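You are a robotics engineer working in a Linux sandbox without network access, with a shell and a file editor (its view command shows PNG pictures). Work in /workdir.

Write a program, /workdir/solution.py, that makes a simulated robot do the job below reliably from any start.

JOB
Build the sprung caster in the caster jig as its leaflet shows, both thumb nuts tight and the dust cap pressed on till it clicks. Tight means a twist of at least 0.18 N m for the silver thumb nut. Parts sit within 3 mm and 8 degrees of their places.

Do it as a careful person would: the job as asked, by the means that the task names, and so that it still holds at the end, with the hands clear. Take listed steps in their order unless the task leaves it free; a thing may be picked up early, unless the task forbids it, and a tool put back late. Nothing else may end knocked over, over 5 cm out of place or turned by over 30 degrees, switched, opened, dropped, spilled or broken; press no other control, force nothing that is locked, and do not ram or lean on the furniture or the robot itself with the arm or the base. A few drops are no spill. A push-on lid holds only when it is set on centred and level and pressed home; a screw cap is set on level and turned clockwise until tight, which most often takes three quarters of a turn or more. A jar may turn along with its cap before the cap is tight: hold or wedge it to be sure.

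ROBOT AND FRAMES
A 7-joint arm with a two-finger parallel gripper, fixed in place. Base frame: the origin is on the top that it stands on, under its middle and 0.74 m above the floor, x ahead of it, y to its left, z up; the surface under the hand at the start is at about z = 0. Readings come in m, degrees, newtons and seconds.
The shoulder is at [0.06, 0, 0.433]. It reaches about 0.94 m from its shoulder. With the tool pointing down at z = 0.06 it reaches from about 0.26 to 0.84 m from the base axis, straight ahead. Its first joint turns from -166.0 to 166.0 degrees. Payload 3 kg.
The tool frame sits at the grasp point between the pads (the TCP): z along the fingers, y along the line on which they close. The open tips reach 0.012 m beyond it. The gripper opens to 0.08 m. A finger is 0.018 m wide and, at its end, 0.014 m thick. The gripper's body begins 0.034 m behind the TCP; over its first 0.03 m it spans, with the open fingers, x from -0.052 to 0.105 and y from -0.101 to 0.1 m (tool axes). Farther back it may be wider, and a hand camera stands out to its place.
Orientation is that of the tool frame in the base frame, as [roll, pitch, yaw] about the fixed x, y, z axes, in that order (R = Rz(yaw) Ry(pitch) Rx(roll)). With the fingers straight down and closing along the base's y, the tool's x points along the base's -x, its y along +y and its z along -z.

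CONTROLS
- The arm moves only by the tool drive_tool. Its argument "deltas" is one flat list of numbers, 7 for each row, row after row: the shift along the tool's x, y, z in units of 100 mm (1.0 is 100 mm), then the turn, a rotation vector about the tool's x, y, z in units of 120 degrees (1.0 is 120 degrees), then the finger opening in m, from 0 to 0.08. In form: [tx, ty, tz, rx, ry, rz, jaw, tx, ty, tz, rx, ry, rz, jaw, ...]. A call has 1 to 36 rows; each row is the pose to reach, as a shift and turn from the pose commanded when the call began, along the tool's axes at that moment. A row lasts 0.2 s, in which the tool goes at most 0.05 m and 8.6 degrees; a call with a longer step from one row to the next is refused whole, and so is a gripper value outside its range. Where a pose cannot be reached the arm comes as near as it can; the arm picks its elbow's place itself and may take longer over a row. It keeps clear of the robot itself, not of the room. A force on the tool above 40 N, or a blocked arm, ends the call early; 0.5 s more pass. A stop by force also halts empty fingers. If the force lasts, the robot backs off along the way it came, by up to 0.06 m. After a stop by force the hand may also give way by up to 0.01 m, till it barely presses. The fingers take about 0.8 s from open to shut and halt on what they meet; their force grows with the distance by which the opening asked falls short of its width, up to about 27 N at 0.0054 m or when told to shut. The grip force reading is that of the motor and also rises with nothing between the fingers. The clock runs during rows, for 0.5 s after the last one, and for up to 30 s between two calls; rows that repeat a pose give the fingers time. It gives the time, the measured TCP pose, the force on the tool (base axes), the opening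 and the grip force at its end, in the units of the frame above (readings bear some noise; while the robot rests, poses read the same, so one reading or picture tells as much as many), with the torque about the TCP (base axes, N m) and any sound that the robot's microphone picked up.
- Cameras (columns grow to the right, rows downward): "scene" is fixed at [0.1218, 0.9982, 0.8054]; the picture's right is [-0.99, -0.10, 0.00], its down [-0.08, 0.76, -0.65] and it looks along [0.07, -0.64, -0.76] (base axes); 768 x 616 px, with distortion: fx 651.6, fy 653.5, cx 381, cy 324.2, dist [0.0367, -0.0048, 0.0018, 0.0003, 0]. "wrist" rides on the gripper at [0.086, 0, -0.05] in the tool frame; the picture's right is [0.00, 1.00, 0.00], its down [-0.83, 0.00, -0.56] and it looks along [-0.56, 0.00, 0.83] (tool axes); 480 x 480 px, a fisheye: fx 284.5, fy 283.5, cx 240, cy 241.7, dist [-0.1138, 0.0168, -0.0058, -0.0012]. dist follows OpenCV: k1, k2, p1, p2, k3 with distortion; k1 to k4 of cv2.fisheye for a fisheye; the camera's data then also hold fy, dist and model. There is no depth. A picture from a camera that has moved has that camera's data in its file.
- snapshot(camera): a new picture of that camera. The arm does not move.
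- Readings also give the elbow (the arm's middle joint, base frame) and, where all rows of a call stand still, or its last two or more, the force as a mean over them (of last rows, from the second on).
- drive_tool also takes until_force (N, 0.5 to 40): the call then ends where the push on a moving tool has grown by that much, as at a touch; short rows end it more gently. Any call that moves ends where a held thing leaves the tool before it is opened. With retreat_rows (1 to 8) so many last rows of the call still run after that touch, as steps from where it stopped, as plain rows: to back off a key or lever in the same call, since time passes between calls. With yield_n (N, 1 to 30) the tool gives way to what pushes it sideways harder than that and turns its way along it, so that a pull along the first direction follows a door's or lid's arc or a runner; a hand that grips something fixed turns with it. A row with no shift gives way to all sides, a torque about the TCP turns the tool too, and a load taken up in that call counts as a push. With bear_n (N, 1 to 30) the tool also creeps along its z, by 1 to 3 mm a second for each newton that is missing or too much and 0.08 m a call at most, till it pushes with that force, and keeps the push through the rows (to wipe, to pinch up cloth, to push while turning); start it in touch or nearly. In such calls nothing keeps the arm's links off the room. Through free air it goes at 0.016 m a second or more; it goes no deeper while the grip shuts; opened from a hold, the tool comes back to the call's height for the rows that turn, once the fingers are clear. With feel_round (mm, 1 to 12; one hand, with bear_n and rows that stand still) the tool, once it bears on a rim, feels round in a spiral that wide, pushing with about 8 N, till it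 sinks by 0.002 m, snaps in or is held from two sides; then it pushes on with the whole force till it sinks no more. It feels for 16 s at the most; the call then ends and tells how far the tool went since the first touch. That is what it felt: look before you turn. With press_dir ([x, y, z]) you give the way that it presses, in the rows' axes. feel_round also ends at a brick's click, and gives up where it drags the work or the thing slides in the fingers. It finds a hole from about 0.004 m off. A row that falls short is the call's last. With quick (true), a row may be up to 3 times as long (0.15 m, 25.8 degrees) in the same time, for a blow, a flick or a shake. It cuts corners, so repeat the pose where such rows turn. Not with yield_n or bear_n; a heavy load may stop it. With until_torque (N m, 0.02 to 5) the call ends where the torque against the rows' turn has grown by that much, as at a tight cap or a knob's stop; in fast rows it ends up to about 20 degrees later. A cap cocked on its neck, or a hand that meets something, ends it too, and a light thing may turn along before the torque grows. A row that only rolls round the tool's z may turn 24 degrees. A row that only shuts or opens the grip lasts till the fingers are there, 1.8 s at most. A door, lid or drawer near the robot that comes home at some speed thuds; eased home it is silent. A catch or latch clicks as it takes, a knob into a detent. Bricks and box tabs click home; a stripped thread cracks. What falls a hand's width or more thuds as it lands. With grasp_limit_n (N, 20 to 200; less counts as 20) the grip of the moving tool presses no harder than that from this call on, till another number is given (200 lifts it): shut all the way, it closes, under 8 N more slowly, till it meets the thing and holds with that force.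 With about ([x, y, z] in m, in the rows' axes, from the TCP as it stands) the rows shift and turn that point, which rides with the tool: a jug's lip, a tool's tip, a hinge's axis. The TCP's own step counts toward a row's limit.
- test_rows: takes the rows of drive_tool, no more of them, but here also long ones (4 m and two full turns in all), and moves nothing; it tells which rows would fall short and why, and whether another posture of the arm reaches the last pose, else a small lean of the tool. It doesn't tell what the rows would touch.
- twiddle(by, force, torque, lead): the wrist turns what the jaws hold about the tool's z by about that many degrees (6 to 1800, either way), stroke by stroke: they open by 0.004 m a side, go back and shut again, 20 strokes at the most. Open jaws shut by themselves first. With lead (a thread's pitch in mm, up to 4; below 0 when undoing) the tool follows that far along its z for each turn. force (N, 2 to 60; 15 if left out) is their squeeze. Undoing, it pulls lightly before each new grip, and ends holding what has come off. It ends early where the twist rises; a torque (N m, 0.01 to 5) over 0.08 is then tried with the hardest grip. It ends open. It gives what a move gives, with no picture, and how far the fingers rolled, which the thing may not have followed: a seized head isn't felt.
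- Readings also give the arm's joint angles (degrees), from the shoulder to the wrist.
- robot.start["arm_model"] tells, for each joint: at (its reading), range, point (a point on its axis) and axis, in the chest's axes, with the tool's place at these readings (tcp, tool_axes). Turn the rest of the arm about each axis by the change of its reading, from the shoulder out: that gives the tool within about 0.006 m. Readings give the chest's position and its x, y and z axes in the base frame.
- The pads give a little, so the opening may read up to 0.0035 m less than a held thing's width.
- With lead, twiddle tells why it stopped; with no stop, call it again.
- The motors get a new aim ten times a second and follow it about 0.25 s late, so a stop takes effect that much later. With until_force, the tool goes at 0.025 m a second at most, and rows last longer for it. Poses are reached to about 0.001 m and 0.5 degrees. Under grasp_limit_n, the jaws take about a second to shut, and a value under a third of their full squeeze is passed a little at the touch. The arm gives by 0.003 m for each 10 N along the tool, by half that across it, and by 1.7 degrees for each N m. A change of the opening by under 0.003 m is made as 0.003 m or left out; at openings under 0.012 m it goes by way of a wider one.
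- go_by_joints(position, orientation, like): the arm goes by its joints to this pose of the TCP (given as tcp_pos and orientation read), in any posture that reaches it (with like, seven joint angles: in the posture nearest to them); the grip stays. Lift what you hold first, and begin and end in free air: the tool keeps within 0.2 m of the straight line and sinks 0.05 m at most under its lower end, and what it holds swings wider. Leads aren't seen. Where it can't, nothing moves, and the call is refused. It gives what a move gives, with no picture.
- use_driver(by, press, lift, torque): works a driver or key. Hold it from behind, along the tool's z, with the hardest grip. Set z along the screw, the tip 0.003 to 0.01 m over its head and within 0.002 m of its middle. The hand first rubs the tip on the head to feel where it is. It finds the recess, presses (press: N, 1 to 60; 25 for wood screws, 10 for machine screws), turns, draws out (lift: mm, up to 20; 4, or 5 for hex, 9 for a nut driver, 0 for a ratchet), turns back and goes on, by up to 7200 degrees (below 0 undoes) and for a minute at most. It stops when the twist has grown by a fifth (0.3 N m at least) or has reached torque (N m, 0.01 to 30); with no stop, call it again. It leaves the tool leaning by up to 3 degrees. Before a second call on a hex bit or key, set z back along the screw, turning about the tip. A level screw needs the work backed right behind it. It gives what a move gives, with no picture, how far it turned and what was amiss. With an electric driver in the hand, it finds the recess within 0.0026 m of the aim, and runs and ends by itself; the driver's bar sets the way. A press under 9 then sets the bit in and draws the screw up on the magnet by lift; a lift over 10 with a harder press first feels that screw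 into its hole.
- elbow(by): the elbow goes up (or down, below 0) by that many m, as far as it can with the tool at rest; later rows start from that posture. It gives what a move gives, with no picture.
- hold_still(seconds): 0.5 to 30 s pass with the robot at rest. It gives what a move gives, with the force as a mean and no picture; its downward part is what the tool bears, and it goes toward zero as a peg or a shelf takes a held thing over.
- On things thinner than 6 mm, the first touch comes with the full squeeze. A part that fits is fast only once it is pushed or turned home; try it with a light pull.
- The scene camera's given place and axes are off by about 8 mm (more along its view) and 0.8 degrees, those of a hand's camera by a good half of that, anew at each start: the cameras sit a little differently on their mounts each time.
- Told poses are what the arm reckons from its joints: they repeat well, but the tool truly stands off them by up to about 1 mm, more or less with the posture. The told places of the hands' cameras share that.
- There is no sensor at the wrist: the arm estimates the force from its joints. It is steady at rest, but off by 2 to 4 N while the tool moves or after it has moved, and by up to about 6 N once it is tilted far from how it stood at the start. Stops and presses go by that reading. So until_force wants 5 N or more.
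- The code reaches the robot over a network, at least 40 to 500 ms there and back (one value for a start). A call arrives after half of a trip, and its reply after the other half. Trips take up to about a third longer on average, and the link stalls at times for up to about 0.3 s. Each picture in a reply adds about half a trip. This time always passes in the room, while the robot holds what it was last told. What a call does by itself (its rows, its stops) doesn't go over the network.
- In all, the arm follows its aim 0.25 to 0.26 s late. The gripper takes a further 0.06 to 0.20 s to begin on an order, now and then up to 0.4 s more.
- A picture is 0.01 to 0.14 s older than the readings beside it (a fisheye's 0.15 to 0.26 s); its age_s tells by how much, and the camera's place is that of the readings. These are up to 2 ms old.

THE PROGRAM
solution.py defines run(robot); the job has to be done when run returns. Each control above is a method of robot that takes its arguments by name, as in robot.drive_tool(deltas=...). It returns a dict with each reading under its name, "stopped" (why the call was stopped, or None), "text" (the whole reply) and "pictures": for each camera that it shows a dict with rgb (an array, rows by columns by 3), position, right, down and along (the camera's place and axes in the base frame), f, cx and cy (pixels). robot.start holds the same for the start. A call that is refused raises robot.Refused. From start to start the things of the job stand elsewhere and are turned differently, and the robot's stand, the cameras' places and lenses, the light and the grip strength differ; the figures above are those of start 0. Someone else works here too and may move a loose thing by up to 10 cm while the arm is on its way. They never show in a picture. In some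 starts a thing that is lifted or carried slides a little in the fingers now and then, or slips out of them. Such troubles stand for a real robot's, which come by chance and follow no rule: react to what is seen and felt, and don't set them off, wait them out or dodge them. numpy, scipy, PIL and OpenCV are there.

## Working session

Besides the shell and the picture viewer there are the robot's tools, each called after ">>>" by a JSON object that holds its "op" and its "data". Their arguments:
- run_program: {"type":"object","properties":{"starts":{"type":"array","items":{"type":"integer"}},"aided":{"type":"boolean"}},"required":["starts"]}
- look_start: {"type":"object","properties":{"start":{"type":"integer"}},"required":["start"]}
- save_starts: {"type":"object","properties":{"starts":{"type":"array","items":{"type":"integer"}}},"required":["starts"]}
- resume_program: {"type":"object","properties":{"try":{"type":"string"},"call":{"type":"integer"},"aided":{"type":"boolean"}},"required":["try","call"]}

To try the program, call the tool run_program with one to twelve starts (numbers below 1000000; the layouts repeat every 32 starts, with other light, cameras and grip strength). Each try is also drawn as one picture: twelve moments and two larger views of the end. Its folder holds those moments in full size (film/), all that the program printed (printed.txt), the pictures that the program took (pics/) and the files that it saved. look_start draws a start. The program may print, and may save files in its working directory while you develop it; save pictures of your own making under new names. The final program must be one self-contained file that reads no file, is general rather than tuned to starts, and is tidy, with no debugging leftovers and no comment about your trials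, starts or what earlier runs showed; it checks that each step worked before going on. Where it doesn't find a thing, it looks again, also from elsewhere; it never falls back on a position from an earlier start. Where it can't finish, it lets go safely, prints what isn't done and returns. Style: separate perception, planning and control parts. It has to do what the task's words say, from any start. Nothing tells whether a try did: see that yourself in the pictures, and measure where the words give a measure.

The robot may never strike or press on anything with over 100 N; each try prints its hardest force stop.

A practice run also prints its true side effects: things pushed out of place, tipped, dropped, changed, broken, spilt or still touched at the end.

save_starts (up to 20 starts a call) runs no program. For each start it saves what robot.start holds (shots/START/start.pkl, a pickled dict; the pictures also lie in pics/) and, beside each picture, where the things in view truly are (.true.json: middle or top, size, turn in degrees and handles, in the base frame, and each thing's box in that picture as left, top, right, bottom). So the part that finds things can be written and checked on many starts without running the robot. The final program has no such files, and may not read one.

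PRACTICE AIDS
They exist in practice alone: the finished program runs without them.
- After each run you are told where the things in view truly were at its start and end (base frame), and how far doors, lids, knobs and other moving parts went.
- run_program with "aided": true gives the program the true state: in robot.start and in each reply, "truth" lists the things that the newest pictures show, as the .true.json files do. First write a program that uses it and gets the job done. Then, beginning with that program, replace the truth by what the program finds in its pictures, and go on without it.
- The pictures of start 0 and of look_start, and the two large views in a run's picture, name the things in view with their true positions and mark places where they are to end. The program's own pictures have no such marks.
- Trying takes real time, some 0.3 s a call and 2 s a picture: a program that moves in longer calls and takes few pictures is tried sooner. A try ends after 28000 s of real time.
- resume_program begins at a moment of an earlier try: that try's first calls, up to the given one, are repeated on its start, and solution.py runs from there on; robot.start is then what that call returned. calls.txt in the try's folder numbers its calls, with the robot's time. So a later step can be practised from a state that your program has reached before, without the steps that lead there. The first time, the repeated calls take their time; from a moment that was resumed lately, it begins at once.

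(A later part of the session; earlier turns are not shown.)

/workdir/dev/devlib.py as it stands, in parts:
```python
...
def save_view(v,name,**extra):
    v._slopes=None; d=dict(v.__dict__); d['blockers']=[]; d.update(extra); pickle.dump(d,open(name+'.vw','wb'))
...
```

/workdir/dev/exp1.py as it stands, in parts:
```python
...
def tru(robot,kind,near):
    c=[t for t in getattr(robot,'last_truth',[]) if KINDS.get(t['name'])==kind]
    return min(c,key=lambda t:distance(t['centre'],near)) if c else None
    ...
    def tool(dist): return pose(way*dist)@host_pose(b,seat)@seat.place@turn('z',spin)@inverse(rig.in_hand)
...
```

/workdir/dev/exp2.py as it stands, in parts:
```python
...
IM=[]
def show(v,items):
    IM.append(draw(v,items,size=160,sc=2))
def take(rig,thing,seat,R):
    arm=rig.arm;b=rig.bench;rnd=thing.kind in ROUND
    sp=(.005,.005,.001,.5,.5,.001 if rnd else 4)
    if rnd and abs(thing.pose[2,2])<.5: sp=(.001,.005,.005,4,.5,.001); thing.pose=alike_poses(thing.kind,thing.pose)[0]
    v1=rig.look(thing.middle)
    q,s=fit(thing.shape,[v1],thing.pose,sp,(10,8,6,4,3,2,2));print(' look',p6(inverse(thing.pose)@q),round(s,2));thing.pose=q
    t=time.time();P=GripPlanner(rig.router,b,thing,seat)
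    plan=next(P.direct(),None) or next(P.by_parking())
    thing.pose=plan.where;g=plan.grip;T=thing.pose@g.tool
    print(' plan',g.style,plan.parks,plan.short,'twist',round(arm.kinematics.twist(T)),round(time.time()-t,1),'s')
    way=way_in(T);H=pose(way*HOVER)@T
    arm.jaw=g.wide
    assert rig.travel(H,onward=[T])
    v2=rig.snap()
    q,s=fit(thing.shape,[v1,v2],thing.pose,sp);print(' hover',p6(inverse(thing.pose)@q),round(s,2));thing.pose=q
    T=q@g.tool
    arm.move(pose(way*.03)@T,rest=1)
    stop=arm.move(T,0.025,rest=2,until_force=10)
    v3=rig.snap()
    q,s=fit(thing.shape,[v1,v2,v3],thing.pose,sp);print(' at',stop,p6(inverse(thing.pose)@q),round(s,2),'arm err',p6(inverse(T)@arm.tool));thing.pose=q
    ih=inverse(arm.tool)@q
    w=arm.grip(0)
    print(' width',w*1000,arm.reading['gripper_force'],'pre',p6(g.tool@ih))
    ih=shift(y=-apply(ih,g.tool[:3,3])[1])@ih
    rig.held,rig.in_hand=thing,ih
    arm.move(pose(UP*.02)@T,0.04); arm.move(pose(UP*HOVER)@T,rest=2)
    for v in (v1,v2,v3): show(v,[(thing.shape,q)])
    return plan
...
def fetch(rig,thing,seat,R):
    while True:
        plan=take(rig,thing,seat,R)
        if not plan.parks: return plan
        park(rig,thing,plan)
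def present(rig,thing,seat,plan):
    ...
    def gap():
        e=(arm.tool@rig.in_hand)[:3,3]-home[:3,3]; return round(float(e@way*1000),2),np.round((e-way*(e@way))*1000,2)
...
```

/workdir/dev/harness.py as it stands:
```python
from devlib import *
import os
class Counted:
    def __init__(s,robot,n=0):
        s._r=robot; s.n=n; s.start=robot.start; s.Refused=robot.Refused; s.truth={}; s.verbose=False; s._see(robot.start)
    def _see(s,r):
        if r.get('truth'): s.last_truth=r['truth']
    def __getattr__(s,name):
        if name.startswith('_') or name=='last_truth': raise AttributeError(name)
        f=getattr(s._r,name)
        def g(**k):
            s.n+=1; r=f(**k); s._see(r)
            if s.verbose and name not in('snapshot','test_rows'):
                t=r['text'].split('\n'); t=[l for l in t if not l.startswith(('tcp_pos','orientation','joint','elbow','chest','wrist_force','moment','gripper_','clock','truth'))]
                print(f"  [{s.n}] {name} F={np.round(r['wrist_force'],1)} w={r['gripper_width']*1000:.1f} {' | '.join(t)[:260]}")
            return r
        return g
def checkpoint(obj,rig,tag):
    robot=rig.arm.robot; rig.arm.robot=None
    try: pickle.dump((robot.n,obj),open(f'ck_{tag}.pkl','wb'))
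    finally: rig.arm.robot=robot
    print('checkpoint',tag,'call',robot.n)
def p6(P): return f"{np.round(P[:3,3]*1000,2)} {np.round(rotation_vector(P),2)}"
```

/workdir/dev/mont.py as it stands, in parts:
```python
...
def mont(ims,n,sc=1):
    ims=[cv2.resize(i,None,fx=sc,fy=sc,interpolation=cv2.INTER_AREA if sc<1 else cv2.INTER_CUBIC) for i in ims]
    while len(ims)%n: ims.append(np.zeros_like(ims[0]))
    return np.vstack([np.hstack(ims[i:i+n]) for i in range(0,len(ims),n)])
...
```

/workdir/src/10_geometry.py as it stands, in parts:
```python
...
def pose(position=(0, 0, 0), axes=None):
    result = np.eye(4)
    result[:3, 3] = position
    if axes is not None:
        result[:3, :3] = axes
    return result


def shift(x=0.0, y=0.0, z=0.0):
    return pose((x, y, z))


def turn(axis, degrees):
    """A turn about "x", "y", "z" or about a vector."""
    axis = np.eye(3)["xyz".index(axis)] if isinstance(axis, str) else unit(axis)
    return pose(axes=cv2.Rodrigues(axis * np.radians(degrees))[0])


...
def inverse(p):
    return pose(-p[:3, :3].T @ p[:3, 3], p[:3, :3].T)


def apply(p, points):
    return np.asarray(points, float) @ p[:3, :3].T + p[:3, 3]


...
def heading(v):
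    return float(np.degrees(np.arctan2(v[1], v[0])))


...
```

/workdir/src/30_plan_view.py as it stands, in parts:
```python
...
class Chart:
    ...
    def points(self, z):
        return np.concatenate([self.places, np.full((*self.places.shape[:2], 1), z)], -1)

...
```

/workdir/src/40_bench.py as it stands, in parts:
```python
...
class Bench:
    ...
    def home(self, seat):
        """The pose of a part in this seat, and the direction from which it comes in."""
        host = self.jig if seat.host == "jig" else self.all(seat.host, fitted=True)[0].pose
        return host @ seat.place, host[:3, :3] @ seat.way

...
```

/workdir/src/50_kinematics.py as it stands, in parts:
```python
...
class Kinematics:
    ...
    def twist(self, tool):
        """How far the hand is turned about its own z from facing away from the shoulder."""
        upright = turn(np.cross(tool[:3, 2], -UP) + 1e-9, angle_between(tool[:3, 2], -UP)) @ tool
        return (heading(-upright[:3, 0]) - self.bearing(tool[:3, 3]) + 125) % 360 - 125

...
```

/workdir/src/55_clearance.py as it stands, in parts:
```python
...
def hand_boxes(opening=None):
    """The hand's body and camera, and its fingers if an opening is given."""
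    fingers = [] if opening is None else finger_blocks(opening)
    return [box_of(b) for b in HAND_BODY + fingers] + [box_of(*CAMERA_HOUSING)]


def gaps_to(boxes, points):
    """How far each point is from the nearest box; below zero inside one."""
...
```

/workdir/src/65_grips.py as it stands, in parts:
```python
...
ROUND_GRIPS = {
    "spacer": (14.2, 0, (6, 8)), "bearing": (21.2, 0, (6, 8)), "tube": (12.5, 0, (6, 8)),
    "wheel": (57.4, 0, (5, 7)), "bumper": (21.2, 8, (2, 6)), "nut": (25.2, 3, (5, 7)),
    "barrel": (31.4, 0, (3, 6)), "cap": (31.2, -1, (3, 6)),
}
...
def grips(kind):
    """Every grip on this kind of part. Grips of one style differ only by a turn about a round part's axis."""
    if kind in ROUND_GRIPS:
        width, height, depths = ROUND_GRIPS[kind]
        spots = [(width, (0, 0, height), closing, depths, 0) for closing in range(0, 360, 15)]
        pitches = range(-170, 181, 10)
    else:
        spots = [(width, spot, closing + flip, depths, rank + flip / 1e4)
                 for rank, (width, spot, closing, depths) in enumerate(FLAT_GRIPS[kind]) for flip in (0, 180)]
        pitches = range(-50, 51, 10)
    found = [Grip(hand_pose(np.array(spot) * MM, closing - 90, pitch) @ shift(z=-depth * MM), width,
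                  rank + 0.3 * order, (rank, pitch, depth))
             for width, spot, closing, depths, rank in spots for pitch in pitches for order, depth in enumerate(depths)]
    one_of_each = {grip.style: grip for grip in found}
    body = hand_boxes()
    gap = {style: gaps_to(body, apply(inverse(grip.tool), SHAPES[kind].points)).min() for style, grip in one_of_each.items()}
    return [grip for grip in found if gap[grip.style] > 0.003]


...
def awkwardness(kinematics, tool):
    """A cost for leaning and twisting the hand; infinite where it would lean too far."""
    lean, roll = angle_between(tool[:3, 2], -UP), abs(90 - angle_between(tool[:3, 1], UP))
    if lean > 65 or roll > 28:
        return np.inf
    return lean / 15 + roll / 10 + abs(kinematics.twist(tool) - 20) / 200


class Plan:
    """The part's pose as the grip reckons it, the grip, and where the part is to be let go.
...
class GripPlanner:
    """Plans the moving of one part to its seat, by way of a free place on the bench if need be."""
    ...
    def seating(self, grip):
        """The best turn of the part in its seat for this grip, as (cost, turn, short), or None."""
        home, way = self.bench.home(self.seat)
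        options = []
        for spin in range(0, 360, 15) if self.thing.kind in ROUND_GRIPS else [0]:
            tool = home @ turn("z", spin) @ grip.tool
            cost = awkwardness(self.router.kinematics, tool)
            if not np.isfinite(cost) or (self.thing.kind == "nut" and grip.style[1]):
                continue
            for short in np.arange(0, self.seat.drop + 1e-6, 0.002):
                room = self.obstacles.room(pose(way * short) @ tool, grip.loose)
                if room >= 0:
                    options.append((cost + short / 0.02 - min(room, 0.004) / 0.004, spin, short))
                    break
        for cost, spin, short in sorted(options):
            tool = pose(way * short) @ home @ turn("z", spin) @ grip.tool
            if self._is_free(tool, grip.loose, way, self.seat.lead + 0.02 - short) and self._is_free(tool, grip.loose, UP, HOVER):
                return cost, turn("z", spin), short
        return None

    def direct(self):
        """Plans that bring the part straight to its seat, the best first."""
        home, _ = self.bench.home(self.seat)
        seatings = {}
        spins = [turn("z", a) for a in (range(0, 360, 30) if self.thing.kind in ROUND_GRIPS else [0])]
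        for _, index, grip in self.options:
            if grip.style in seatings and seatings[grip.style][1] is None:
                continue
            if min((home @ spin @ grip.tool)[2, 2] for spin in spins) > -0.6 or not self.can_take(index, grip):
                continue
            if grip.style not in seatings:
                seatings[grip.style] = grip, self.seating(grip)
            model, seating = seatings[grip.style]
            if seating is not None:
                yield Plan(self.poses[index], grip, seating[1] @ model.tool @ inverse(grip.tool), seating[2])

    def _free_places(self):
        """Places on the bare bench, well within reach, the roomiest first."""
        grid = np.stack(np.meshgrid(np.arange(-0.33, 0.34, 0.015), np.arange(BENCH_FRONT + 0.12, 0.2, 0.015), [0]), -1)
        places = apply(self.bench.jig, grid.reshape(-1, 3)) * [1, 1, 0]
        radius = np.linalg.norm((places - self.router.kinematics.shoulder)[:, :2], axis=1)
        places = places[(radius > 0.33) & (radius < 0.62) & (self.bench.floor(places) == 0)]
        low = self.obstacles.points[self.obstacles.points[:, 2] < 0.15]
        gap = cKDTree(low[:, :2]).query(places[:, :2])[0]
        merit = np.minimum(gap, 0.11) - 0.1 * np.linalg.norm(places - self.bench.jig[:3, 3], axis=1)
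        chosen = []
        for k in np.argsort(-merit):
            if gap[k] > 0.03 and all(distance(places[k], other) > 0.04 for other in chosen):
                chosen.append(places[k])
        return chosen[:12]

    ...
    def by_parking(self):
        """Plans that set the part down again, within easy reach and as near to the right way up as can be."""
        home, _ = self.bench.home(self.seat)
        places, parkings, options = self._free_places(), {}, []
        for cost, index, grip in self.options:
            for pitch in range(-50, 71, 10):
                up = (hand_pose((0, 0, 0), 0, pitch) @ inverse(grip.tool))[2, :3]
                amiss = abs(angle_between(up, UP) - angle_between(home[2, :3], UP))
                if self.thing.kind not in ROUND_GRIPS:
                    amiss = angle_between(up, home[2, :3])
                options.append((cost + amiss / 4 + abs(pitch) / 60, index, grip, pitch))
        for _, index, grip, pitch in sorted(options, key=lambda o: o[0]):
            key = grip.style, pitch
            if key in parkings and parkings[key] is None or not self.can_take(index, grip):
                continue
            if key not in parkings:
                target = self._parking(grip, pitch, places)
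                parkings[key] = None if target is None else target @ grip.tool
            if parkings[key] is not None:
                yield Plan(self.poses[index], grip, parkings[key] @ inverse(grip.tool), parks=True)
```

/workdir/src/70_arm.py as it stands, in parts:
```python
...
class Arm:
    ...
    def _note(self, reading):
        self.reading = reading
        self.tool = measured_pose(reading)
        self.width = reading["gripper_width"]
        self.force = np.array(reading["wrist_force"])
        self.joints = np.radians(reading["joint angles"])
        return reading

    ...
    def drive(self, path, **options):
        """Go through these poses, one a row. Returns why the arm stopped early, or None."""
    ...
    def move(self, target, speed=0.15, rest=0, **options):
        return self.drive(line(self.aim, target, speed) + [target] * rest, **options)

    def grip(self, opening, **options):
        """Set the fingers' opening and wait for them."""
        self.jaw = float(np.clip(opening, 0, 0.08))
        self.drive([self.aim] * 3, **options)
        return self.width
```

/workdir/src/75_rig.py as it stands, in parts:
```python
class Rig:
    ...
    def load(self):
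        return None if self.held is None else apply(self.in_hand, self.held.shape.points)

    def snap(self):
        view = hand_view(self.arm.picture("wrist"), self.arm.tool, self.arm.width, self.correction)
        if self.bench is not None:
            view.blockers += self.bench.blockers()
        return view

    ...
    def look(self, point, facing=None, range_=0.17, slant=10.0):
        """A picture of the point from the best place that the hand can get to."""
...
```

>>> {"op": "resume_program", "data": {"try": "015_start10", "call": 274, "aided": true}}

```text
start 10: the program crashed; ended at 783 s after 54 calls; force stops 1, the hardest at 40 N; side effects: none; picture: runs/017_start10/film.png
truly, at the start (base frame, m): studded fork leg middle [0.446, 0.293, 0.032], turned -78.0 degrees; plain fork leg middle [0.316, -0.051, 0.021], turned -122.0 degrees; gold axle spacer middle [0.678, 0.404, 0.022], turned -123.0 degrees; blue-sealed bearing middle [0.737, 0.366, 0.022], turned -123.0 degrees; gold axle spacer middle [0.648, 0.358, 0.022], turned -123.0 degrees; blue-sealed bearing middle [0.707, 0.32, 0.022], turned -123.0 degrees; black crush tube middle [0.534, 0.328, 0.023], turned -123.0 degrees; yellow urethane wheel middle [0.589, 0.115, 0.015], turned 1.0 degrees; green bumper middle [0.485, 0.004, 0.02], turned 164.0 degrees; fork crown middle [0.376, -0.085, 0.03], turned 79.0 degrees; stem barrel middle [0.467, -0.082, 0.026], turned -137.0 degrees; silver thumb nut middle [0.716, 0.163, 0.008], turned -154.0 degrees; silver thumb nut middle [0.252, 0.119, 0.008], turned 91.0 degrees; black dust cap middle [0.435, -0.132, 0.026], turned 64.0 degrees; caster leaflet middle [0.707, -0.118, 0.133], turned -136.0 degrees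; narrow caster kitting board middle [0.375, -0.088, 0.012], turned -122.0 degrees
truly, at the end (base frame, m): studded fork leg middle [0.476, 0.149, 0.06], turned -137.0 degrees; plain fork leg middle [0.476, 0.148, 0.077], turned -137.0 degrees; yellow urethane wheel middle [0.495, 0.175, 0.054], turned 47.0 degrees; green bumper middle [0.44, 0.135, 0.054], turned 68.0 degrees; fork crown middle [0.436, 0.094, 0.054], turned -132.0 degrees; stem barrel middle [0.467, -0.082, 0.026], turned -163.0 degrees; silver thumb nut middle [0.462, 0.12, 0.088], turned 146.0 degrees; silver thumb nut middle [0.495, 0.175, 0.089], turned 59.0 degrees; black dust cap middle [0.435, -0.132, 0.026], turned 67.0 degrees; narrow caster kitting board middle [0.375, -0.088, 0.012], turned -122.0 degrees; caster leaflet middle [0.707, -0.118, 0.133], turned -136.0 degrees
{'name': 'silver thumb nut', 'centre': [0.496, 0.175, 0.089], 'size': [0.025, 0.025, 0.016], 'yaw': 60.0, 'tilt': 0, 'foot_top_z': [0.081, 0.097]} [0.4959 0.1745 0.0875]
 look [ 0.99 -1.61 -0.08] [-0.05 -0.02  0.  ] 0.67
 plan (0, -10, 5) True 0.0 twist 15 1.6 s
 hover [-0.24  0.09 -0.53] [ 0.17 -0.25  0.  ] 0.62
 at None [-0.08 -0.07  0.14] [ 0.22 -0.16  0.  ] 0.58 arm err [ 0.97 -0.12  0.96] [ 0.19  0.37 -0.16]
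 width 24.7 31.3 pre [0.21 0.72 1.26] [ 0.65 -0.16 -0.12]
 park None [357.6346 269.0124   7.52  ]
 look [ 0.91 -0.16 -0.49] [-0.02  0.03 -0.  ] 0.62
 plan (0, 0, 5) False 0.0 twist 26 0.4 s
 hover [ 0.26  0.04 -0.13] [-0.    0.07 -0.  ] 0.58
 at None [ 0.09 -0.06  0.14] [ 0.16  0.19 -0.  ] 0.53 arm err [-0.1   0.36 -0.49] [ 0.3  -0.07 -0.08]
 width 24.7 31.4 pre [ 0.39  0.09 -0.35] [-0.1   0.36 -0.08]
(7.0, array([-0.78, -0.29, -0.  ]))
['mean force: [0.29, -0.25, -1.29]', 'moment: [0.03, 0.09, -0.07]', 'gripper_width: 0.039', 'gripper_force: 0.0', 'stops so far: 1, the hardest at 40 N', 'fingers rolled: 1060.0', 'strokes: 7'] 212.3
(3.9, array([ 0.66, -0.45,  0.  ]))
['mean force: [-0.9, -0.2, -1.66]', 'moment: [0.05, -0.01, 0.0]', 'gripper_width: 0.0387', 'gripper_force: 0.0', 'stops so far: 1, the hardest at 40 N', 'fingers rolled: 900.0', 'strokes: 6'] 211.4
(2.01, array([0.7 , 0.26, 0.  ]))
['mean force: [-1.17, -0.4, -1.04]', 'moment: [0.02, -0.21, 0.04]', 'gripper_width: 0.0395', 'gripper_force: 0.1', 'stops so far: 1, the hardest at 40 N', 'fingers rolled: 900.0', 'strokes: 6'] 211.3
(1.11, array([-0.95, -0.  , -0.  ]))
{'name': 'silver thumb nut', 'centre': [0.462, 0.12, 0.088], 'size': [0.025, 0.025, 0.016], 'yaw': 146.0, 'tilt': 0, 'foot_top_z': [0.08, 0.096]} [0.4638 0.1186 0.0875]
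checkpoint nuts call 317
 look [ 0.22 -2.22  1.46] [-0.82  0.03  0.  ] 0.73
 plan (0, -90, 3) False 0.0 twist 69 0.2 s
Traceback (most recent call last):
  File "solution.py", line 23, in run
    plan=fetch(rig,thing,seat,R); tool,gap=present(rig,thing,seat,plan); R.verbose=True
  File "/workdir/dev/exp2.py", line 43, in fetch
    plan=take(rig,thing,seat,R)
  File "/workdir/dev/exp2.py", line 18, in take
    assert rig.travel(H,onward=[T])
           ~~~~~~~~~~^^^^^^^^^^^^^^
AssertionError
```

```bash
cd /workdir && tail -14 runs/017_start10/calls.txt && cat > solution.py <<'E'
import sys; sys.path.insert(0,'/workdir/dev')
from exp2 import *
def run(robot):
    n,rig=pickle.load(open('/workdir/runs/017_start10/ck_nuts.pkl','rb'))
    R=Counted(robot,315); rig.arm.robot=R; arm=rig.arm; b=rig.bench
    arm.act('hold_still',seconds=0.5); arm.jaw=0.039
    def rep(r): print([l for l in r['text'].split('\n') if not l.startswith(('chest','elbow','joint','ori','tcp','clock','wrist','mean','stops so'))],round(arm.kinematics.twist(arm.tool),1))
    def mz(n=5): return [arm._note(R.hold_still(seconds=0.5))['moment'][2] for _ in range(n)]
    print(np.degrees(arm.joints))
    arm.move(arm.aim@turn('z',120),rest=2); print('open',mz())
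    arm.grip(0); print('shut',mz(),arm.reading['gripper_force'])
    for k in range(4):
        arm.drive([arm.aim@turn('z',2.0*(i+1)) for i in range(6)]); print(round(arm.kinematics.twist(arm.tool)-arm.kinematics.twist(arm.aim),2),arm.reading['moment'][2],mz())
    for tq in (0.15,0.2,0.25,0.3,0.35):
        arm.grip(0.039); arm.move(arm.aim@turn('z',-15),rest=2); arm.grip(0); t0=arm.kinematics.twist(arm.tool)
        stop=arm.drive([arm.aim@turn('z',2.0*(i+1)) for i in range(15)],until_torque=tq); print(tq,stop and stop[:40],round(t0-arm.kinematics.twist(arm.tool),1),mz(3))
    arm.grip(0.039); arm.move(arm.aim@turn('z',-40),rest=2)
    for tq in (0.18,0.2,0.22,0.25,0.3):
        r=arm.act('twiddle',by=120,force=15,torque=tq,lead=1.25); print(tq); rep(r)
E
```

```text
315 774.3 s twiddle
316 776.4 s drive_tool
317 776.6 s snapshot
318 777.3 s test_rows
319 777.8 s test_rows
320 778.4 s test_rows
321 778.9 s test_rows
322 779.2 s test_rows
323 781.5 s drive_tool
324 781.6 s snapshot
325 782.3 s test_rows
326 782.6 s test_rows
327 783.0 s test_rows
328 783.3 s test_rows
```

>>> {"op": "resume_program", "data": {"try": "017_start10", "call": 315}}

```text
start 10: the program ran to its end; ended at 966 s after 79 calls; force stops 1, the hardest at 40 N; side effects: none; picture: runs/018_start10/film.png
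truly, at the start (base frame, m): studded fork leg middle [0.446, 0.293, 0.032], turned -78.0 degrees; plain fork leg middle [0.316, -0.051, 0.021], turned -122.0 degrees; gold axle spacer middle [0.678, 0.404, 0.022], turned -123.0 degrees; blue-sealed bearing middle [0.737, 0.366, 0.022], turned -123.0 degrees; gold axle spacer middle [0.648, 0.358, 0.022], turned -123.0 degrees; blue-sealed bearing middle [0.707, 0.32, 0.022], turned -123.0 degrees; black crush tube middle [0.534, 0.328, 0.023], turned -123.0 degrees; yellow urethane wheel middle [0.589, 0.115, 0.015], turned 1.0 degrees; green bumper middle [0.485, 0.004, 0.02], turned 164.0 degrees; fork crown middle [0.376, -0.085, 0.03], turned 79.0 degrees; stem barrel middle [0.467, -0.082, 0.026], turned -137.0 degrees; silver thumb nut middle [0.716, 0.163, 0.008], turned -154.0 degrees; silver thumb nut middle [0.252, 0.119, 0.008], turned 91.0 degrees; black dust cap middle [0.435, -0.132, 0.026], turned 64.0 degrees; caster leaflet middle [0.707, -0.118, 0.133], turned -136.0 degrees; narrow caster kitting board middle [0.375, -0.088, 0.012], turned -122.0 degrees
truly, at the end (base frame, m): studded fork leg middle [0.476, 0.149, 0.06], turned -137.0 degrees; plain fork leg middle [0.476, 0.149, 0.077], turned -137.0 degrees; yellow urethane wheel middle [0.495, 0.175, 0.054], turned 47.0 degrees; green bumper middle [0.44, 0.135, 0.054], turned 68.0 degrees; fork crown middle [0.437, 0.094, 0.054], turned -132.0 degrees; stem barrel middle [0.467, -0.082, 0.026], turned -163.0 degrees; silver thumb nut middle [0.463, 0.12, 0.088], turned 143.0 degrees; silver thumb nut middle [0.496, 0.175, 0.089], turned 59.0 degrees; narrow caster kitting board middle [0.375, -0.088, 0.012], turned -122.0 degrees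; wide caster kitting board middle [0.635, 0.337, 0.012], turned -123.0 degrees; caster leaflet middle [0.707, -0.118, 0.133], turned -136.0 degrees
[ 43.4  29.4 -16.9 144.3  54.5  10.5 107. ]
open [-0.01, -0.01, -0.03, -0.01, 0.0]
shut [0.06, 0.06, 0.06, 0.06, 0.07] 31.1
0.0 0.13 [0.1, 0.06, 0.1, 0.09, 0.06]
0.0 0.28 [0.18, 0.17, 0.16, 0.17, 0.16]
0.0 0.07 [0.04, 0.07, 0.04, 0.04, 0.06]
0.0 0.06 [0.06, 0.09, 0.06, 0.04, 0.05]
0.15 stopped in row 3: the torque grew by the 3.8 [-0.08, -0.08, -0.08]
0.2 stopped in row 2: the torque grew by the 1.2 [-0.02, 0.03, 0.02]
0.25 stopped in row 4: the torque grew by the 3.3 [0.03, 0.0, 0.01]
0.3 stopped in row 3: the torque grew by the 4.6 [0.02, 0.04, 0.11]
0.35 stopped in row 15: the torque grew by th -333.1 [-0.01, 0.0, 0.01]
0.18
['moment: [0.07, -0.21, 0.07]', 'gripper_width: 0.0398', 'gripper_force: 0.1', 'fingers rolled: 11.0', 'strokes: 2', 'stopped: the twist at the wrist rose to the torque asked for'] -114.9
0.2
['moment: [0.07, 0.1, 0.0]', 'gripper_width: 0.039', 'gripper_force: 0.1', 'fingers rolled: 1.0', 'strokes: 2', 'stopped: the twist at the wrist rose to the torque asked for'] -117.6
0.22
['moment: [-0.01, -0.04, -0.06]', 'gripper_width: 0.039', 'gripper_force: 0.0', 'fingers rolled: 22.0', 'strokes: 2', 'stopped: the twist at the wrist rose to the torque asked for'] 213.9
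0.25
['moment: [-0.09, -0.04, -0.03]', 'gripper_width: 0.0387', 'gripper_force: 0.0', 'fingers rolled: 120.0', 'strokes: 2'] 214.2
0.3
['moment: [0.06, -0.02, 0.02]', 'gripper_width: 0.0387', 'gripper_force: 0.0', 'fingers rolled: 120.0', 'strokes: 2'] 214.1
```

```bash
cd /workdir && sed -n '308,316p' runs/017_start10/calls.txt && cat > solution.py <<'E'
import sys; sys.path.insert(0,'/workdir/dev')
from exp2 import *
def run(robot):
    n,rig=pickle.load(open('/workdir/runs/017_start10/ck_nuts.pkl','rb'))
    R=Counted(robot,312); rig.arm.robot=R; arm=rig.arm; b=rig.bench
    print(robot.start['text'])
    arm.act('hold_still',seconds=0.5); arm.jaw=0
    def rep(r): print([l for l in r['text'].split('\n') if not l.startswith(('chest','elbow','ori','wrist','mean'))])
    def mz(n=5): return [arm._note(R.hold_still(seconds=0.5))['moment'][2] for _ in range(n)]
    for k in range(5):
        r=arm.act('twiddle',by=720,force=15,torque=0.22,lead=1.25); rep(r)
        print([ (t['centre'],t['yaw']) for t in R.snapshot(camera='wrist')['truth'] if 'nut' in t['name']])
        if r['stopped']: break
    arm.jaw=0.039
    arm.move(arm.aim@turn('z',-100-np.degrees(arm.joints[6]))@shift(z=.002),rest=2); print(np.degrees(arm.joints),'open',mz())
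    arm.grip(0); print('shut',mz(),arm.reading['gripper_force'])
    for k in range(4):
        arm.drive([arm.aim@turn('z',2.0*(i+1)) for i in range(6)]); print(round(arm.kinematics.twist(arm.tool)-arm.kinematics.twist(arm.aim),2),arm.reading['moment'][2],mz())
    for tq in (0.2,0.25,0.3,0.35,0.45):
        arm.grip(0.039); arm.move(arm.aim@turn('z',-15),rest=2); arm.grip(0); t0=arm.joints[6]
        stop=arm.drive([arm.aim@turn('z',2.0*(i+1)) for i in range(15)],until_torque=tq); print(tq,stop and stop[:40],round(np.degrees(arm.joints[6]-t0),1),mz(3))
E
```

```text
308 577.9 s test_rows
309 580.6 s drive_tool
310 580.7 s snapshot
311 582.1 s drive_tool
312 584.8 s drive_tool
313 648.0 s twiddle
314 708.8 s twiddle
315 774.3 s twiddle
316 776.4 s drive_tool
```

>>> {"op": "resume_program", "data": {"try": "017_start10", "call": 312, "aided": true}}

```text
start 10: the program ran to its end; ended at 854 s after 80 calls; force stops 1, the hardest at 40 N; side effects: caster nut is still touched; picture: runs/019_start10/film.png
truly, at the start (base frame, m): studded fork leg middle [0.446, 0.293, 0.032], turned -78.0 degrees; plain fork leg middle [0.316, -0.051, 0.021], turned -122.0 degrees; gold axle spacer middle [0.678, 0.404, 0.022], turned -123.0 degrees; blue-sealed bearing middle [0.737, 0.366, 0.022], turned -123.0 degrees; gold axle spacer middle [0.648, 0.358, 0.022], turned -123.0 degrees; blue-sealed bearing middle [0.707, 0.32, 0.022], turned -123.0 degrees; black crush tube middle [0.534, 0.328, 0.023], turned -123.0 degrees; yellow urethane wheel middle [0.589, 0.115, 0.015], turned 1.0 degrees; green bumper middle [0.485, 0.004, 0.02], turned 164.0 degrees; fork crown middle [0.376, -0.085, 0.03], turned 79.0 degrees; stem barrel middle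 [0.467, -0.082, 0.026], turned -137.0 degrees; silver thumb nut middle [0.716, 0.163, 0.008], turned -154.0 degrees; silver thumb nut middle [0.252, 0.119, 0.008], turned 91.0 degrees; black dust cap middle [0.435, -0.132, 0.026], turned 64.0 degrees; caster leaflet middle [0.707, -0.118, 0.133], turned -136.0 degrees; narrow caster kitting board middle [0.375, -0.088, 0.012], turned -122.0 degrees
truly, at the end (base frame, m): studded fork leg middle [0.476, 0.149, 0.06], turned -137.0 degrees; plain fork leg middle [0.476, 0.148, 0.077], turned -137.0 degrees; yellow urethane wheel middle [0.495, 0.174, 0.054], turned 47.0 degrees; green bumper middle [0.44, 0.135, 0.054], turned 68.0 degrees; fork crown middle [0.436, 0.094, 0.054], turned -131.0 degrees; silver thumb nut middle [0.463, 0.119, 0.088], turned 143.0 degrees; silver thumb nut middle [0.495, 0.175, 0.089], turned 59.0 degrees; narrow caster kitting board middle [0.375, -0.088, 0.012], turned -122.0 degrees; wide caster kitting board middle [0.635, 0.337, 0.012], turned -123.0 degrees; caster leaflet middle [0.707, -0.118, 0.133], turned -136.0 degrees

gripper_force: 31.1
joint angles: [15.3, 25.4, 0.3, 148.5, -4.6, 6.3, -9.6]
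elbow: [0.2621, 0.056, 0.6829]
joints allow a turn about the tool's z of: [180.0, -250.0]
chest position: [0.0001, 0.0001, 0.4329]
chest axes: [[1.0, 0.0, 0.0], [0.0, 1.0, 0.0], [0.0, 0.0, 1.0]]
stops so far: 1, the hardest at 40 N
stopped in row 10: the force on the tool changed by as much as was asked; the commanded pose now lies on the row's line, as far along as the tool got
['clock: 635.8', 'tcp_pos: [0.4636, 0.1186, 0.1004]', 'moment: [0.18, -0.12, 0.03]', 'gripper_width: 0.039', 'gripper_force: 0.1', 'joint angles: [17.3, 25.9, -1.6, 148.2, -6.2, 6.2, -6.8]', 'stops so far: 1, the hardest at 40 N', 'fingers rolled: 720.0', 'strokes: 6']
[([0.463, 0.119, 0.093], 179.0), ([0.495, 0.175, 0.089], 60.0)]
['clock: 687.5', 'tcp_pos: [0.4635, 0.118, 0.0976]', 'moment: [0.04, 0.0, 0.08]', 'gripper_width: 0.039', 'gripper_force: 0.0', 'joint angles: [18.8, 26.4, -2.3, 148.2, -2.0, 5.6, -9.1]', 'stops so far: 1, the hardest at 40 N', 'fingers rolled: 720.0', 'strokes: 6']
[([0.464, 0.119, 0.091], 178.0), ([0.495, 0.175, 0.089], 60.0)]
['clock: 739.1', 'tcp_pos: [0.4636, 0.1184, 0.0955]', 'moment: [0.1, -0.07, 0.01]', 'gripper_width: 0.039', 'gripper_force: 0.0', 'joint angles: [20.0, 26.9, -2.7, 148.0, 1.7, 5.2, -11.7]', 'stops so far: 1, the hardest at 40 N', 'fingers rolled: 720.0', 'strokes: 6']
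[([0.464, 0.119, 0.088], 178.0), ([0.495, 0.175, 0.089], 60.0)]
['clock: 752.4', 'tcp_pos: [0.4634, 0.1184, 0.0954]', 'moment: [0.17, -0.05, -0.05]', 'gripper_width: 0.039', 'gripper_force: 0.0', 'joint angles: [22.9, 27.1, -3.7, 147.9, 12.0, 5.0, 4.4]', 'stops so far: 1, the hardest at 40 N', 'fingers rolled: 11.0', 'strokes: 2', 'stopped: the twist at the wrist rose to the torque asked for']
[([0.464, 0.119, 0.088], 153.0), ([0.495, 0.176, 0.089], 61.0)]
[  4.1  27.9   6.  146.2 -32.4   6.8 -66. ] open [-0.05, -0.06, -0.04, -0.05, -0.05]
shut [-0.14, -0.14, -0.15, -0.15, -0.16] 31.7
0.15 0.03 [0.01, 0.02, 0.01, 0.02, 0.05]
0.47 0.27 [0.19, 0.07, 0.05, 0.07, 0.07]
0.13 0.14 [0.08, 0.08, 0.08, 0.07, 0.06]
-0.05 0.02 [0.0, -0.05, -0.03, -0.05, -0.07]
0.2 stopped in row 3: the torque grew by the 0.8 [0.02, 0.01, 0.04]
0.25 stopped in row 4: the torque grew by the 3.7 [-0.06, -0.01, 0.02]
0.3 stopped in row 7: the torque grew by the 8.6 [0.07, 0.12, 0.11]
0.35 stopped in row 10: the torque grew by th 13.6 [0.01, 0.03, 0.02]
0.45 stopped in row 10: the torque grew by th 12.1 [0.07, 0.09, 0.06]
```

```bash
cd /workdir && cat > solution.py <<'E'
import sys; sys.path.insert(0,'/workdir/dev')
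from exp2 import *
def run(robot):
    n,rig=pickle.load(open('/workdir/runs/017_start10/ck_nuts.pkl','rb'))
    R=Counted(robot,n); rig.arm.robot=R; arm=rig.arm; b=rig.bench
    def done(thing,seat,plan):
        rig.held=None; thing.fitted=True; thing.pose=b.home(seat)[0]; arm.move(pose(UP*.06)@arm.aim,0.06,rest=2)
        v=rig.snap(); show(v,[(thing.shape,thing.pose)]); print(tru(R,thing.kind,thing.middle),thing.middle)
    try:
        arm.move(arm.aim@turn('z',-160),rest=2); print(np.degrees(arm.joints))
        crown=b.all('crown',True)[0]
        v=rig.look(apply(crown.pose,[.05,0,.02]),range_=.14); v.blockers+=[(t.shape,t.pose) for t in b.things if t.fitted and t is not crown]
        q,s=fit(crown.shape,[v],crown.pose,(.002,.002,.001,.3,1,4),(10,8,6,4,3,2,2)); print(p6(inverse(crown.pose)@q),s); crown.pose=q; show(v,[(crown.shape,q)])
        seat=SEATS[12]; thing=b.all('barrel')[0]
        plan=fetch(rig,thing,seat,R); tool,gap=present(rig,thing,seat,plan); R.verbose=True
        arm.move(tool(seat.lead+0.002),0.03,rest=1)
        stop=arm.move(tool(seat.lead-0.006),0.004,until_force=8); print(gap())
        if not stop: stop=arm.move(tool(0.003),0.01,until_force=8); print(gap())
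        if not stop: stop=arm.move(tool(-0.002),0.004,until_force=8); print(gap())
        arm.grip(plan.grip.loose); R.verbose=False; done(thing,seat,plan)
        checkpoint(rig,rig,'barrel')
        seat=SEATS[13]; thing=b.all('cap')[0]
        plan=fetch(rig,thing,seat,R); tool,gap=present(rig,thing,seat,plan); R.verbose=True
        checkpoint((rig,thing,plan),rig,'cap_held')
        arm.move(tool(seat.lead+0.002),0.03,rest=1)
        for f in (8,16,24):
            stop=arm.move(tool(-0.006),0.003,until_force=f); print(gap()); txt=arm.reading['text']
            v=rig.snap(); show(v,[(thing.shape,arm.tool@rig.in_hand)]); print(tru(R,'cap',thing.middle),tru(R,'crown',thing.middle))
            if 'click' in txt: break
        arm.grip(plan.grip.loose); done(thing,seat,plan)
    finally:
        if IM: cv2.imwrite('mont.png',mont(IM,5))
E
```

```text
(no output)
```

>>> {"op": "resume_program", "data": {"try": "017_start10", "call": 317, "aided": true}}

```text
start 10: the program crashed; ended at 831 s after 41 calls; force stops 0; side effects: none; picture: runs/020_start10/film.png
truly, at the start (base frame, m): studded fork leg middle [0.446, 0.293, 0.032], turned -78.0 degrees; plain fork leg middle [0.316, -0.051, 0.021], turned -122.0 degrees; gold axle spacer middle [0.678, 0.404, 0.022], turned -123.0 degrees; blue-sealed bearing middle [0.737, 0.366, 0.022], turned -123.0 degrees; gold axle spacer middle [0.648, 0.358, 0.022], turned -123.0 degrees; blue-sealed bearing middle [0.707, 0.32, 0.022], turned -123.0 degrees; black crush tube middle [0.534, 0.328, 0.023], turned -123.0 degrees; yellow urethane wheel middle [0.589, 0.115, 0.015], turned 1.0 degrees; green bumper middle [0.485, 0.004, 0.02], turned 164.0 degrees; fork crown middle [0.376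, -0.085, 0.03], turned 79.0 degrees; stem barrel middle [0.467, -0.082, 0.026], turned -137.0 degrees; silver thumb nut middle [0.716, 0.163, 0.008], turned -154.0 degrees; silver thumb nut middle [0.252, 0.119, 0.008], turned 91.0 degrees; black dust cap middle [0.435, -0.132, 0.026], turned 64.0 degrees; caster leaflet middle [0.707, -0.118, 0.133], turned -136.0 degrees; narrow caster kitting board middle [0.375, -0.088, 0.012], turned -122.0 degrees
truly, at the end (base frame, m): studded fork leg middle [0.478, 0.151, 0.06], turned -135.0 degrees; plain fork leg middle [0.477, 0.151, 0.077], turned -136.0 degrees; yellow urethane wheel middle [0.495, 0.178, 0.054], turned 48.0 degrees; green bumper middle [0.442, 0.136, 0.054], turned 69.0 degrees; fork crown middle [0.439, 0.095, 0.054], turned -131.0 degrees; stem barrel middle [0.421, 0.077, 0.054], turned -179.0 degrees; silver thumb nut middle [0.465, 0.122, 0.088], turned 148.0 degrees; silver thumb nut middle [0.496, 0.178, 0.089], turned 60.0 degrees; black dust cap middle [0.435, -0.132, 0.026], turned 69.0 degrees; narrow caster kitting board middle [0.375, -0.088, 0.012], turned -122.0 degrees; caster leaflet middle [0.707, -0.118, 0.133], turned -136.0 degrees
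[ 30.1  15.3 -10.9 151.8  14.5  12.4 -22.2]
[ 0.47 -1.38  0.08] [ 0.02 -0.35  0.89] 0.6592253433885229
 look [ 0.05 -2.35  1.42] [ 0.14 -0.08 -0.  ] 0.67
 plan (0, -90, 3) False 0.0 twist 70 0.3 s
 hover [-0.05 -0.11 -0.08] [-0.22 -0.58 -0.  ] 0.63
 at None [ 0.22 -0.23 -0.28] [-0.38 -0.7   0.  ] 0.58 arm err [0.65 0.01 0.2 ] [ 0.15 -0.2  -0.18]
 width 31.2 31.2 pre [ 0.42 -0.23  0.36] [-0.57 -0.89  0.15]
  [337] drive_tool F=[-1.5 -1.2 -1.9] w=31.2 stops so far: 1, the hardest at 40 N
  [338] drive_tool F=[-1.9 -0.6 -1.7] w=31.2 stops so far: 1, the hardest at 40 N
(40.07, array([-0.11,  0.11,  0.42]))
  [339] drive_tool F=[-5.2 -4.6 -1.1] w=31.2 stops so far: 1, the hardest at 40 N
(5.06, array([-0.04,  0.04,  0.53]))
  [340] drive_tool F=[-1.6 -1.4 -3. ] w=31.2 stops so far: 1, the hardest at 40 N
(-1.66, array([ 0.23, -0.23,  0.67]))
  [341] drive_tool F=[-1.  -0.7 -1.2] w=37.2 mean force: [-1.27, -0.9, -1.09] | stops so far: 1, the hardest at 40 N
{'name': 'stem barrel', 'centre': [0.421, 0.077, 0.054], 'size': [0.031, 0.031, 0.036], 'yaw': -179.0, 'tilt': 90, 'foot_top_z': [0.038, 0.069]} [0.4206 0.0755 0.0539]
checkpoint barrel call 343
 look [ 0.33 -1.73  1.27] [-0.85  0.07 -0.  ] 0.97
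 plan (0, -90, 6) False 0.0 twist -103 0.3 s
Traceback (most recent call last):
  File "solution.py", line 23, in run
    plan=fetch(rig,thing,seat,R); tool,gap=present(rig,thing,seat,plan); R.verbose=True
  File "/workdir/dev/exp2.py", line 43, in fetch
    plan=take(rig,thing,seat,R)
  File "/workdir/dev/exp2.py", line 18, in take
    assert rig.travel(H,onward=[T])
           ~~~~~~~~~~^^^^^^^^^^^^^^
AssertionError
```

```bash
cd /workdir && tail -8 runs/020_start10/calls.txt && cat > /tmp/t.py <<'E'
import sys; sys.path.insert(0,'/workdir/dev')
from exp2 import *
n,rig=pickle.load(open('/workdir/runs/020_start10/ck_barrel.pkl','rb'))
b=rig.bench; th=b.all('cap')[0]; seat=SEATS[13]
def why(ob,tool,opening):
    local=apply(inverse(tool),ob.points);best=(9,)
    for k,bx in enumerate(hand_boxes(opening)):
        a=gaps_to([bx],local)-ob.gaps
        best=min(best,(round(float(a.min()*1000),1),k,tuple((apply(inverse(ob.bench.jig),ob.points[a.argmin()])*1000).round().tolist())))
    return best
P=GripPlanner(rig.router,b,th,seat); home,way=b.home(seat);k=rig.arm.kinematics
for c,i,g in P.options[:14]:
    T=P.poses[i]@g.tool
    S=[home@turn('z',s)@g.tool for s in range(0,360,15)]; S=min(S,key=lambda p:p[2,2])
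    print(round(c,2),g.style,round(k.twist(T)),P.can_take(i,g),why(P.obstacles,T,g.wide),round(k.twist(S)),why(P.obstacles,S,g.loose),P.seating(g) is not None)
E
python3 /tmp/t.py | sed 's/np.float64//g'
```

```text
351 823.9 s test_rows
352 824.3 s test_rows
353 827.7 s drive_tool
354 827.9 s snapshot
355 829.3 s test_rows
356 829.7 s test_rows
357 830.2 s test_rows
358 830.8 s test_rows
0.29 (0, 90, 3) 77 False (-3.5, 11, (345.0, 192.0, 91.0)) 36 (1.6, 5, (108.0, 32.0, 54.0)) True
0.59 (0, 90, 6) 77 False (-1.8, 11, (345.0, 180.0, 91.0)) 36 (1.6, 5, (108.0, 32.0, 54.0)) True
0.62 (0, -90, 3) -103 True (0.8, 0, (221.0, 291.0, 58.0)) 216 (0.6, 11, (20.0, 15.0, 96.0)) True
0.92 (0, -90, 6) -103 True (2.0, 0, (221.0, 291.0, 58.0)) 216 (1.6, 5, (108.0, 1.0, 54.0)) True
0.96 (0, 100, 3) 77 True (2.9, 0, (221.0, 291.0, 58.0)) 36 (1.6, 5, (108.0, 32.0, 54.0)) True
0.96 (0, 80, 3) 77 False (-9.5, 11, (345.0, 192.0, 68.0)) 36 (1.6, 5, (108.0, 32.0, 54.0)) True
1.26 (0, 100, 6) 77 True (4.6, 0, (221.0, 291.0, 58.0)) 36 (1.6, 5, (108.0, 32.0, 54.0)) True
1.26 (0, 80, 6) 77 False (-9.2, 11, (345.0, 192.0, 80.0)) 36 (1.6, 5, (108.0, 32.0, 54.0)) True
1.29 (0, -80, 3) -103 False (-2.1, 0, (235.0, 291.0, 58.0)) 216 (1.6, 5, (108.0, 1.0, 54.0)) True
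1.29 (0, -100, 3) -103 True (2.9, 0, (221.0, 291.0, 58.0)) 216 (-8.2, 11, (19.0, 16.0, 96.0)) False
1.58 (0, -80, 6) -103 False (-1.9, 0, (235.0, 291.0, 58.0)) 216 (1.6, 5, (108.0, 1.0, 54.0)) True
1.59 (0, -100, 6) -103 True (4.6, 0, (221.0, 291.0, 58.0)) 216 (-5.7, 11, (19.0, 16.0, 96.0)) False
1.62 (0, 110, 3) 77 True (3.7, 5, (211.0, 211.0, 10.0)) 36 (-1.8, 1, (55.0, 31.0, 74.0)) False
1.62 (0, 70, 3) 77 False (-13.6, 11, (345.0, 192.0, 57.0)) 36 (1.4, 5, (108.0, 32.0, 54.0)) False
```

```bash
cd /workdir && python3 - <<'E'
p='src/65_grips.py'; s=open(p).read()
s=s.replace('"cap": (31.2, -1, (3, 6))','"cap": (31.2, 2, (3, 6))')
s=s.replace('''    return lean / 15 + roll / 10 + abs(kinematics.twist(tool) - 20) / 200
''','''    twist = kinematics.twist(tool)
    return lean / 15 + roll / 10 + abs(twist - 25) / 200 + max(abs(twist - 45) - 115, 0) / 15
''')
a=s.index('    def direct(self):'); b=s.index('    def _free_places')
s=s[:a]+'''    def direct(self):
        """Plans that bring the part straight to its seat, the best first."""
        home, _ = self.bench.home(self.seat)
        spins = [turn("z", a) for a in (range(0, 360, 30) if self.thing.kind in ROUND else [0])]
        seatings, plans = {}, []
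        for cost, index, grip in self.options:
            if len(plans) == 8:
                break
            if grip.style in seatings and seatings[grip.style][1] is None:
                continue
            if min((home @ spin @ grip.tool)[2, 2] for spin in spins) > -0.6 or not self.can_take(index, grip):
                continue
            if grip.style not in seatings:
                seatings[grip.style] = grip, self.seating(grip)
            model, seating = seatings[grip.style]
            if seating is not None:
                plan = Plan(self.poses[index], grip, seating[1] @ model.tool @ inverse(grip.tool), seating[2])
                plans.append((cost + seating[0], plan))
        return [plan for _, plan in sorted(plans, key=lambda p: p[0])]

'''+s[b:]
s=s.replace('in ROUND_GRIPS else [0]','in ROUND else [0]').replace('not in ROUND_GRIPS','not in ROUND').replace('if kind in ROUND_GRIPS','if kind in ROUND')
open(p,'w').write(s)
p='dev/exp2.py'; s=open(p).read()
s=s.replace("next(P.direct(),None)","next(iter(P.direct()),None)")
open(p,'w').write(s)
E
cat > solution.py <<'E'
import sys; sys.path.insert(0,'/workdir/dev')
from exp2 import *
def run(robot):
    n,rig=pickle.load(open('/workdir/runs/020_start10/ck_barrel.pkl','rb'))
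    R=Counted(robot,n); rig.arm.robot=R; arm=rig.arm; b=rig.bench
    def done(thing,seat,plan):
        rig.held=None; thing.fitted=True; thing.pose=b.home(seat)[0]; arm.move(pose(UP*.06)@arm.aim,0.06,rest=2)
        v=rig.snap(); show(v,[(thing.shape,thing.pose)]); print(tru(R,thing.kind,thing.middle),thing.middle)
    try:
        crown=b.all('crown',True)[0]
        v=rig.look(apply(crown.pose,[.05,0,.02]),range_=.14); v.blockers+=[(t.shape,t.pose) for t in b.things if t.fitted and t is not crown]
        q,s=fit(crown.shape,[v],crown.pose,(.002,.002,.001,.3,1,4),(10,8,6,4,3,2,2)); print(p6(inverse(crown.pose)@q),s)
        for t in b.things:
            if t.fitted and t is not crown: t.pose=q@inverse(crown.pose)@t.pose
        crown.pose=q; show(v,[(crown.shape,q)]+[(t.shape,t.pose) for t in b.all('barrel',True)])
        seat=SEATS[13]; thing=b.all('cap')[0]
        plan=fetch(rig,thing,seat,R); tool,gap=present(rig,thing,seat,plan); R.verbose=True
        checkpoint((rig,thing,plan),rig,'cap_held')
        arm.move(tool(seat.lead+0.002),0.03,rest=1)
        for f in (6,10,16,24):
            stop=arm.move(tool(-0.006),0.003,until_force=f); print(gap()); txt=arm.reading['text']
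            v=rig.snap(); show(v,[(thing.shape,arm.tool@rig.in_hand)]); print([(t['centre'],t['tilt']) for t in (tru(R,'cap',thing.middle),tru(R,'crown',thing.middle))])
            if 'click' in txt: break
        arm.grip(plan.grip.loose); done(thing,seat,plan)
        v=rig.look(thing.middle,facing=heading(b.jig[:3,1]),range_=.13,slant=0); show(v,[(t.shape,t.pose) for t in b.things if t.fitted and t.kind in('cap','barrel')]); save_view(v,'end')
    finally:
        if IM: cv2.imwrite('mont.png',mont(IM,5))
E
```

```text
(no output)
```

>>> {"op": "resume_program", "data": {"try": "020_start10", "call": 343, "aided": true}}

```text
start 10: the program ran to its end; ended at 874 s after 37 calls; force stops 0; side effects: none; picture: runs/021_start10/film.png
truly, at the start (base frame, m): studded fork leg middle [0.446, 0.293, 0.032], turned -78.0 degrees; plain fork leg middle [0.316, -0.051, 0.021], turned -122.0 degrees; gold axle spacer middle [0.678, 0.404, 0.022], turned -123.0 degrees; blue-sealed bearing middle [0.737, 0.366, 0.022], turned -123.0 degrees; gold axle spacer middle [0.648, 0.358, 0.022], turned -123.0 degrees; blue-sealed bearing middle [0.707, 0.32, 0.022], turned -123.0 degrees; black crush tube middle [0.534, 0.328, 0.023], turned -123.0 degrees; yellow urethane wheel middle [0.589, 0.115, 0.015], turned 1.0 degrees; green bumper middle [0.485, 0.004, 0.02], turned 164.0 degrees; fork crown middle [0.376, -0.085, 0.03], turned 79.0 degrees; stem barrel middle [0.467, -0.082, 0.026], turned -137.0 degrees; silver thumb nut middle [0.716, 0.163, 0.008], turned -154.0 degrees; silver thumb nut middle [0.252, 0.119, 0.008], turned 91.0 degrees; black dust cap middle [0.435, -0.132, 0.026], turned 64.0 degrees; caster leaflet middle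 [0.707, -0.118, 0.133], turned -136.0 degrees; narrow caster kitting board middle [0.375, -0.088, 0.012], turned -122.0 degrees
truly, at the end (base frame, m): studded fork leg middle [0.478, 0.151, 0.06], turned -135.0 degrees; plain fork leg middle [0.477, 0.151, 0.077], turned -136.0 degrees; yellow urethane wheel middle [0.495, 0.178, 0.054], turned 48.0 degrees; green bumper middle [0.442, 0.136, 0.054], turned 69.0 degrees; fork crown middle [0.439, 0.095, 0.054], turned -131.0 degrees; stem barrel middle [0.422, 0.077, 0.054], turned -49.0 degrees; silver thumb nut middle [0.465, 0.122, 0.088], turned 148.0 degrees; silver thumb nut middle [0.496, 0.178, 0.089], turned 60.0 degrees; black dust cap middle [0.403, 0.058, 0.054], turned -78.0 degrees; narrow caster kitting board middle [0.375, -0.088, 0.012], turned -122.0 degrees; caster leaflet middle [0.707, -0.118, 0.133], turned -136.0 degrees; wide caster kitting board middle [0.635, 0.337, 0.012], turned -123.0 degrees
[-2.69  0.03 -1.1 ] [-0.01 -0.41  0.81] 0.8358710964507365
 look [ 0.3  -1.61  1.4 ] [-0.72  0.05 -0.  ] 0.96
 plan (0, 100, 3) False 0.0 twist 77 1.1 s
 hover [0.01 0.07 0.08] [ 0.18  0.25 -0.  ] 0.78
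 at None [-0.03 -0.    0.07] [ 0.07  0.3  -0.  ] 0.67 arm err [ 0.25  0.28 -0.7 ] [0.02 0.   0.16]
 width 30.700000000000003 31.1 pre [-0.77 -0.28 -0.05] [ 0.22  0.3  -0.05]
checkpoint cap_held call 365
  [366] drive_tool F=[-1.4 -1.1 -2. ] w=30.7 stops so far: 1, the hardest at 40 N
  [367] drive_tool F=[-2.9 -1.3 -2. ] w=30.7 stops so far: 1, the hardest at 40 N | stopped in row 22: the force on the tool changed by as much as was asked; the commanded pose now lies on the row's line, as far along as the tool got
(2.12, array([ 0.19, -0.2 , -0.51]))
[([0.403, 0.057, 0.054], 90), ([0.439, 0.095, 0.054], 90)]
  [369] drive_tool F=[-1.3 -0.6 -5. ] w=30.7 heard: snap | stops so far: 1, the hardest at 40 N | stopped in row 9: the force on the tool changed by as much as was asked; the commanded pose now lies on the row's line, as far along as the tool got
(1.82, array([ 0.08, -0.09, -0.6 ]))
[([0.403, 0.057, 0.054], 90), ([0.439, 0.094, 0.054], 90)]
  [371] drive_tool F=[-1.8 -2.1 -1.9] w=30.7 stops so far: 1, the hardest at 40 N | stopped in row 13: the force on the tool changed by as much as was asked; the commanded pose now lies on the row's line, as far along as the tool got
(0.68, array([-0.01, -0.01, -0.79]))
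[([0.404, 0.058, 0.054], 90), ([0.439, 0.095, 0.054], 90)]
  [373] drive_tool F=[-13.8 -11.2   0.5] w=30.7 stops so far: 1, the hardest at 40 N
(0.57, array([-0.2 ,  0.18, -0.8 ]))
[([0.404, 0.058, 0.054], 90), ([0.439, 0.095, 0.054], 90)]
  [375] drive_tool F=[-1.8 -0.6 -0.9] w=36.9 mean force: [-1.95, -0.67, -0.89] | stops so far: 1, the hardest at 40 N
  [376] drive_tool F=[-0.2 -0.1 -1.6] w=36.9 mean force: [-0.59, -0.28, -1.55] | stops so far: 1, the hardest at 40 N
{'name': 'black dust cap', 'centre': [0.403, 0.058, 0.054], 'size': [0.031, 0.031, 0.018], 'yaw': -78.0, 'tilt': 90, 'foot_top_z': [0.038, 0.07]} [0.4045 0.0575 0.0535]
  [379] drive_tool F=[-0.5  0.3 -0.2] w=36.9 mean force: [-0.59, 0.01, -0.39] | stops so far: 1, the hardest at 40 N
```

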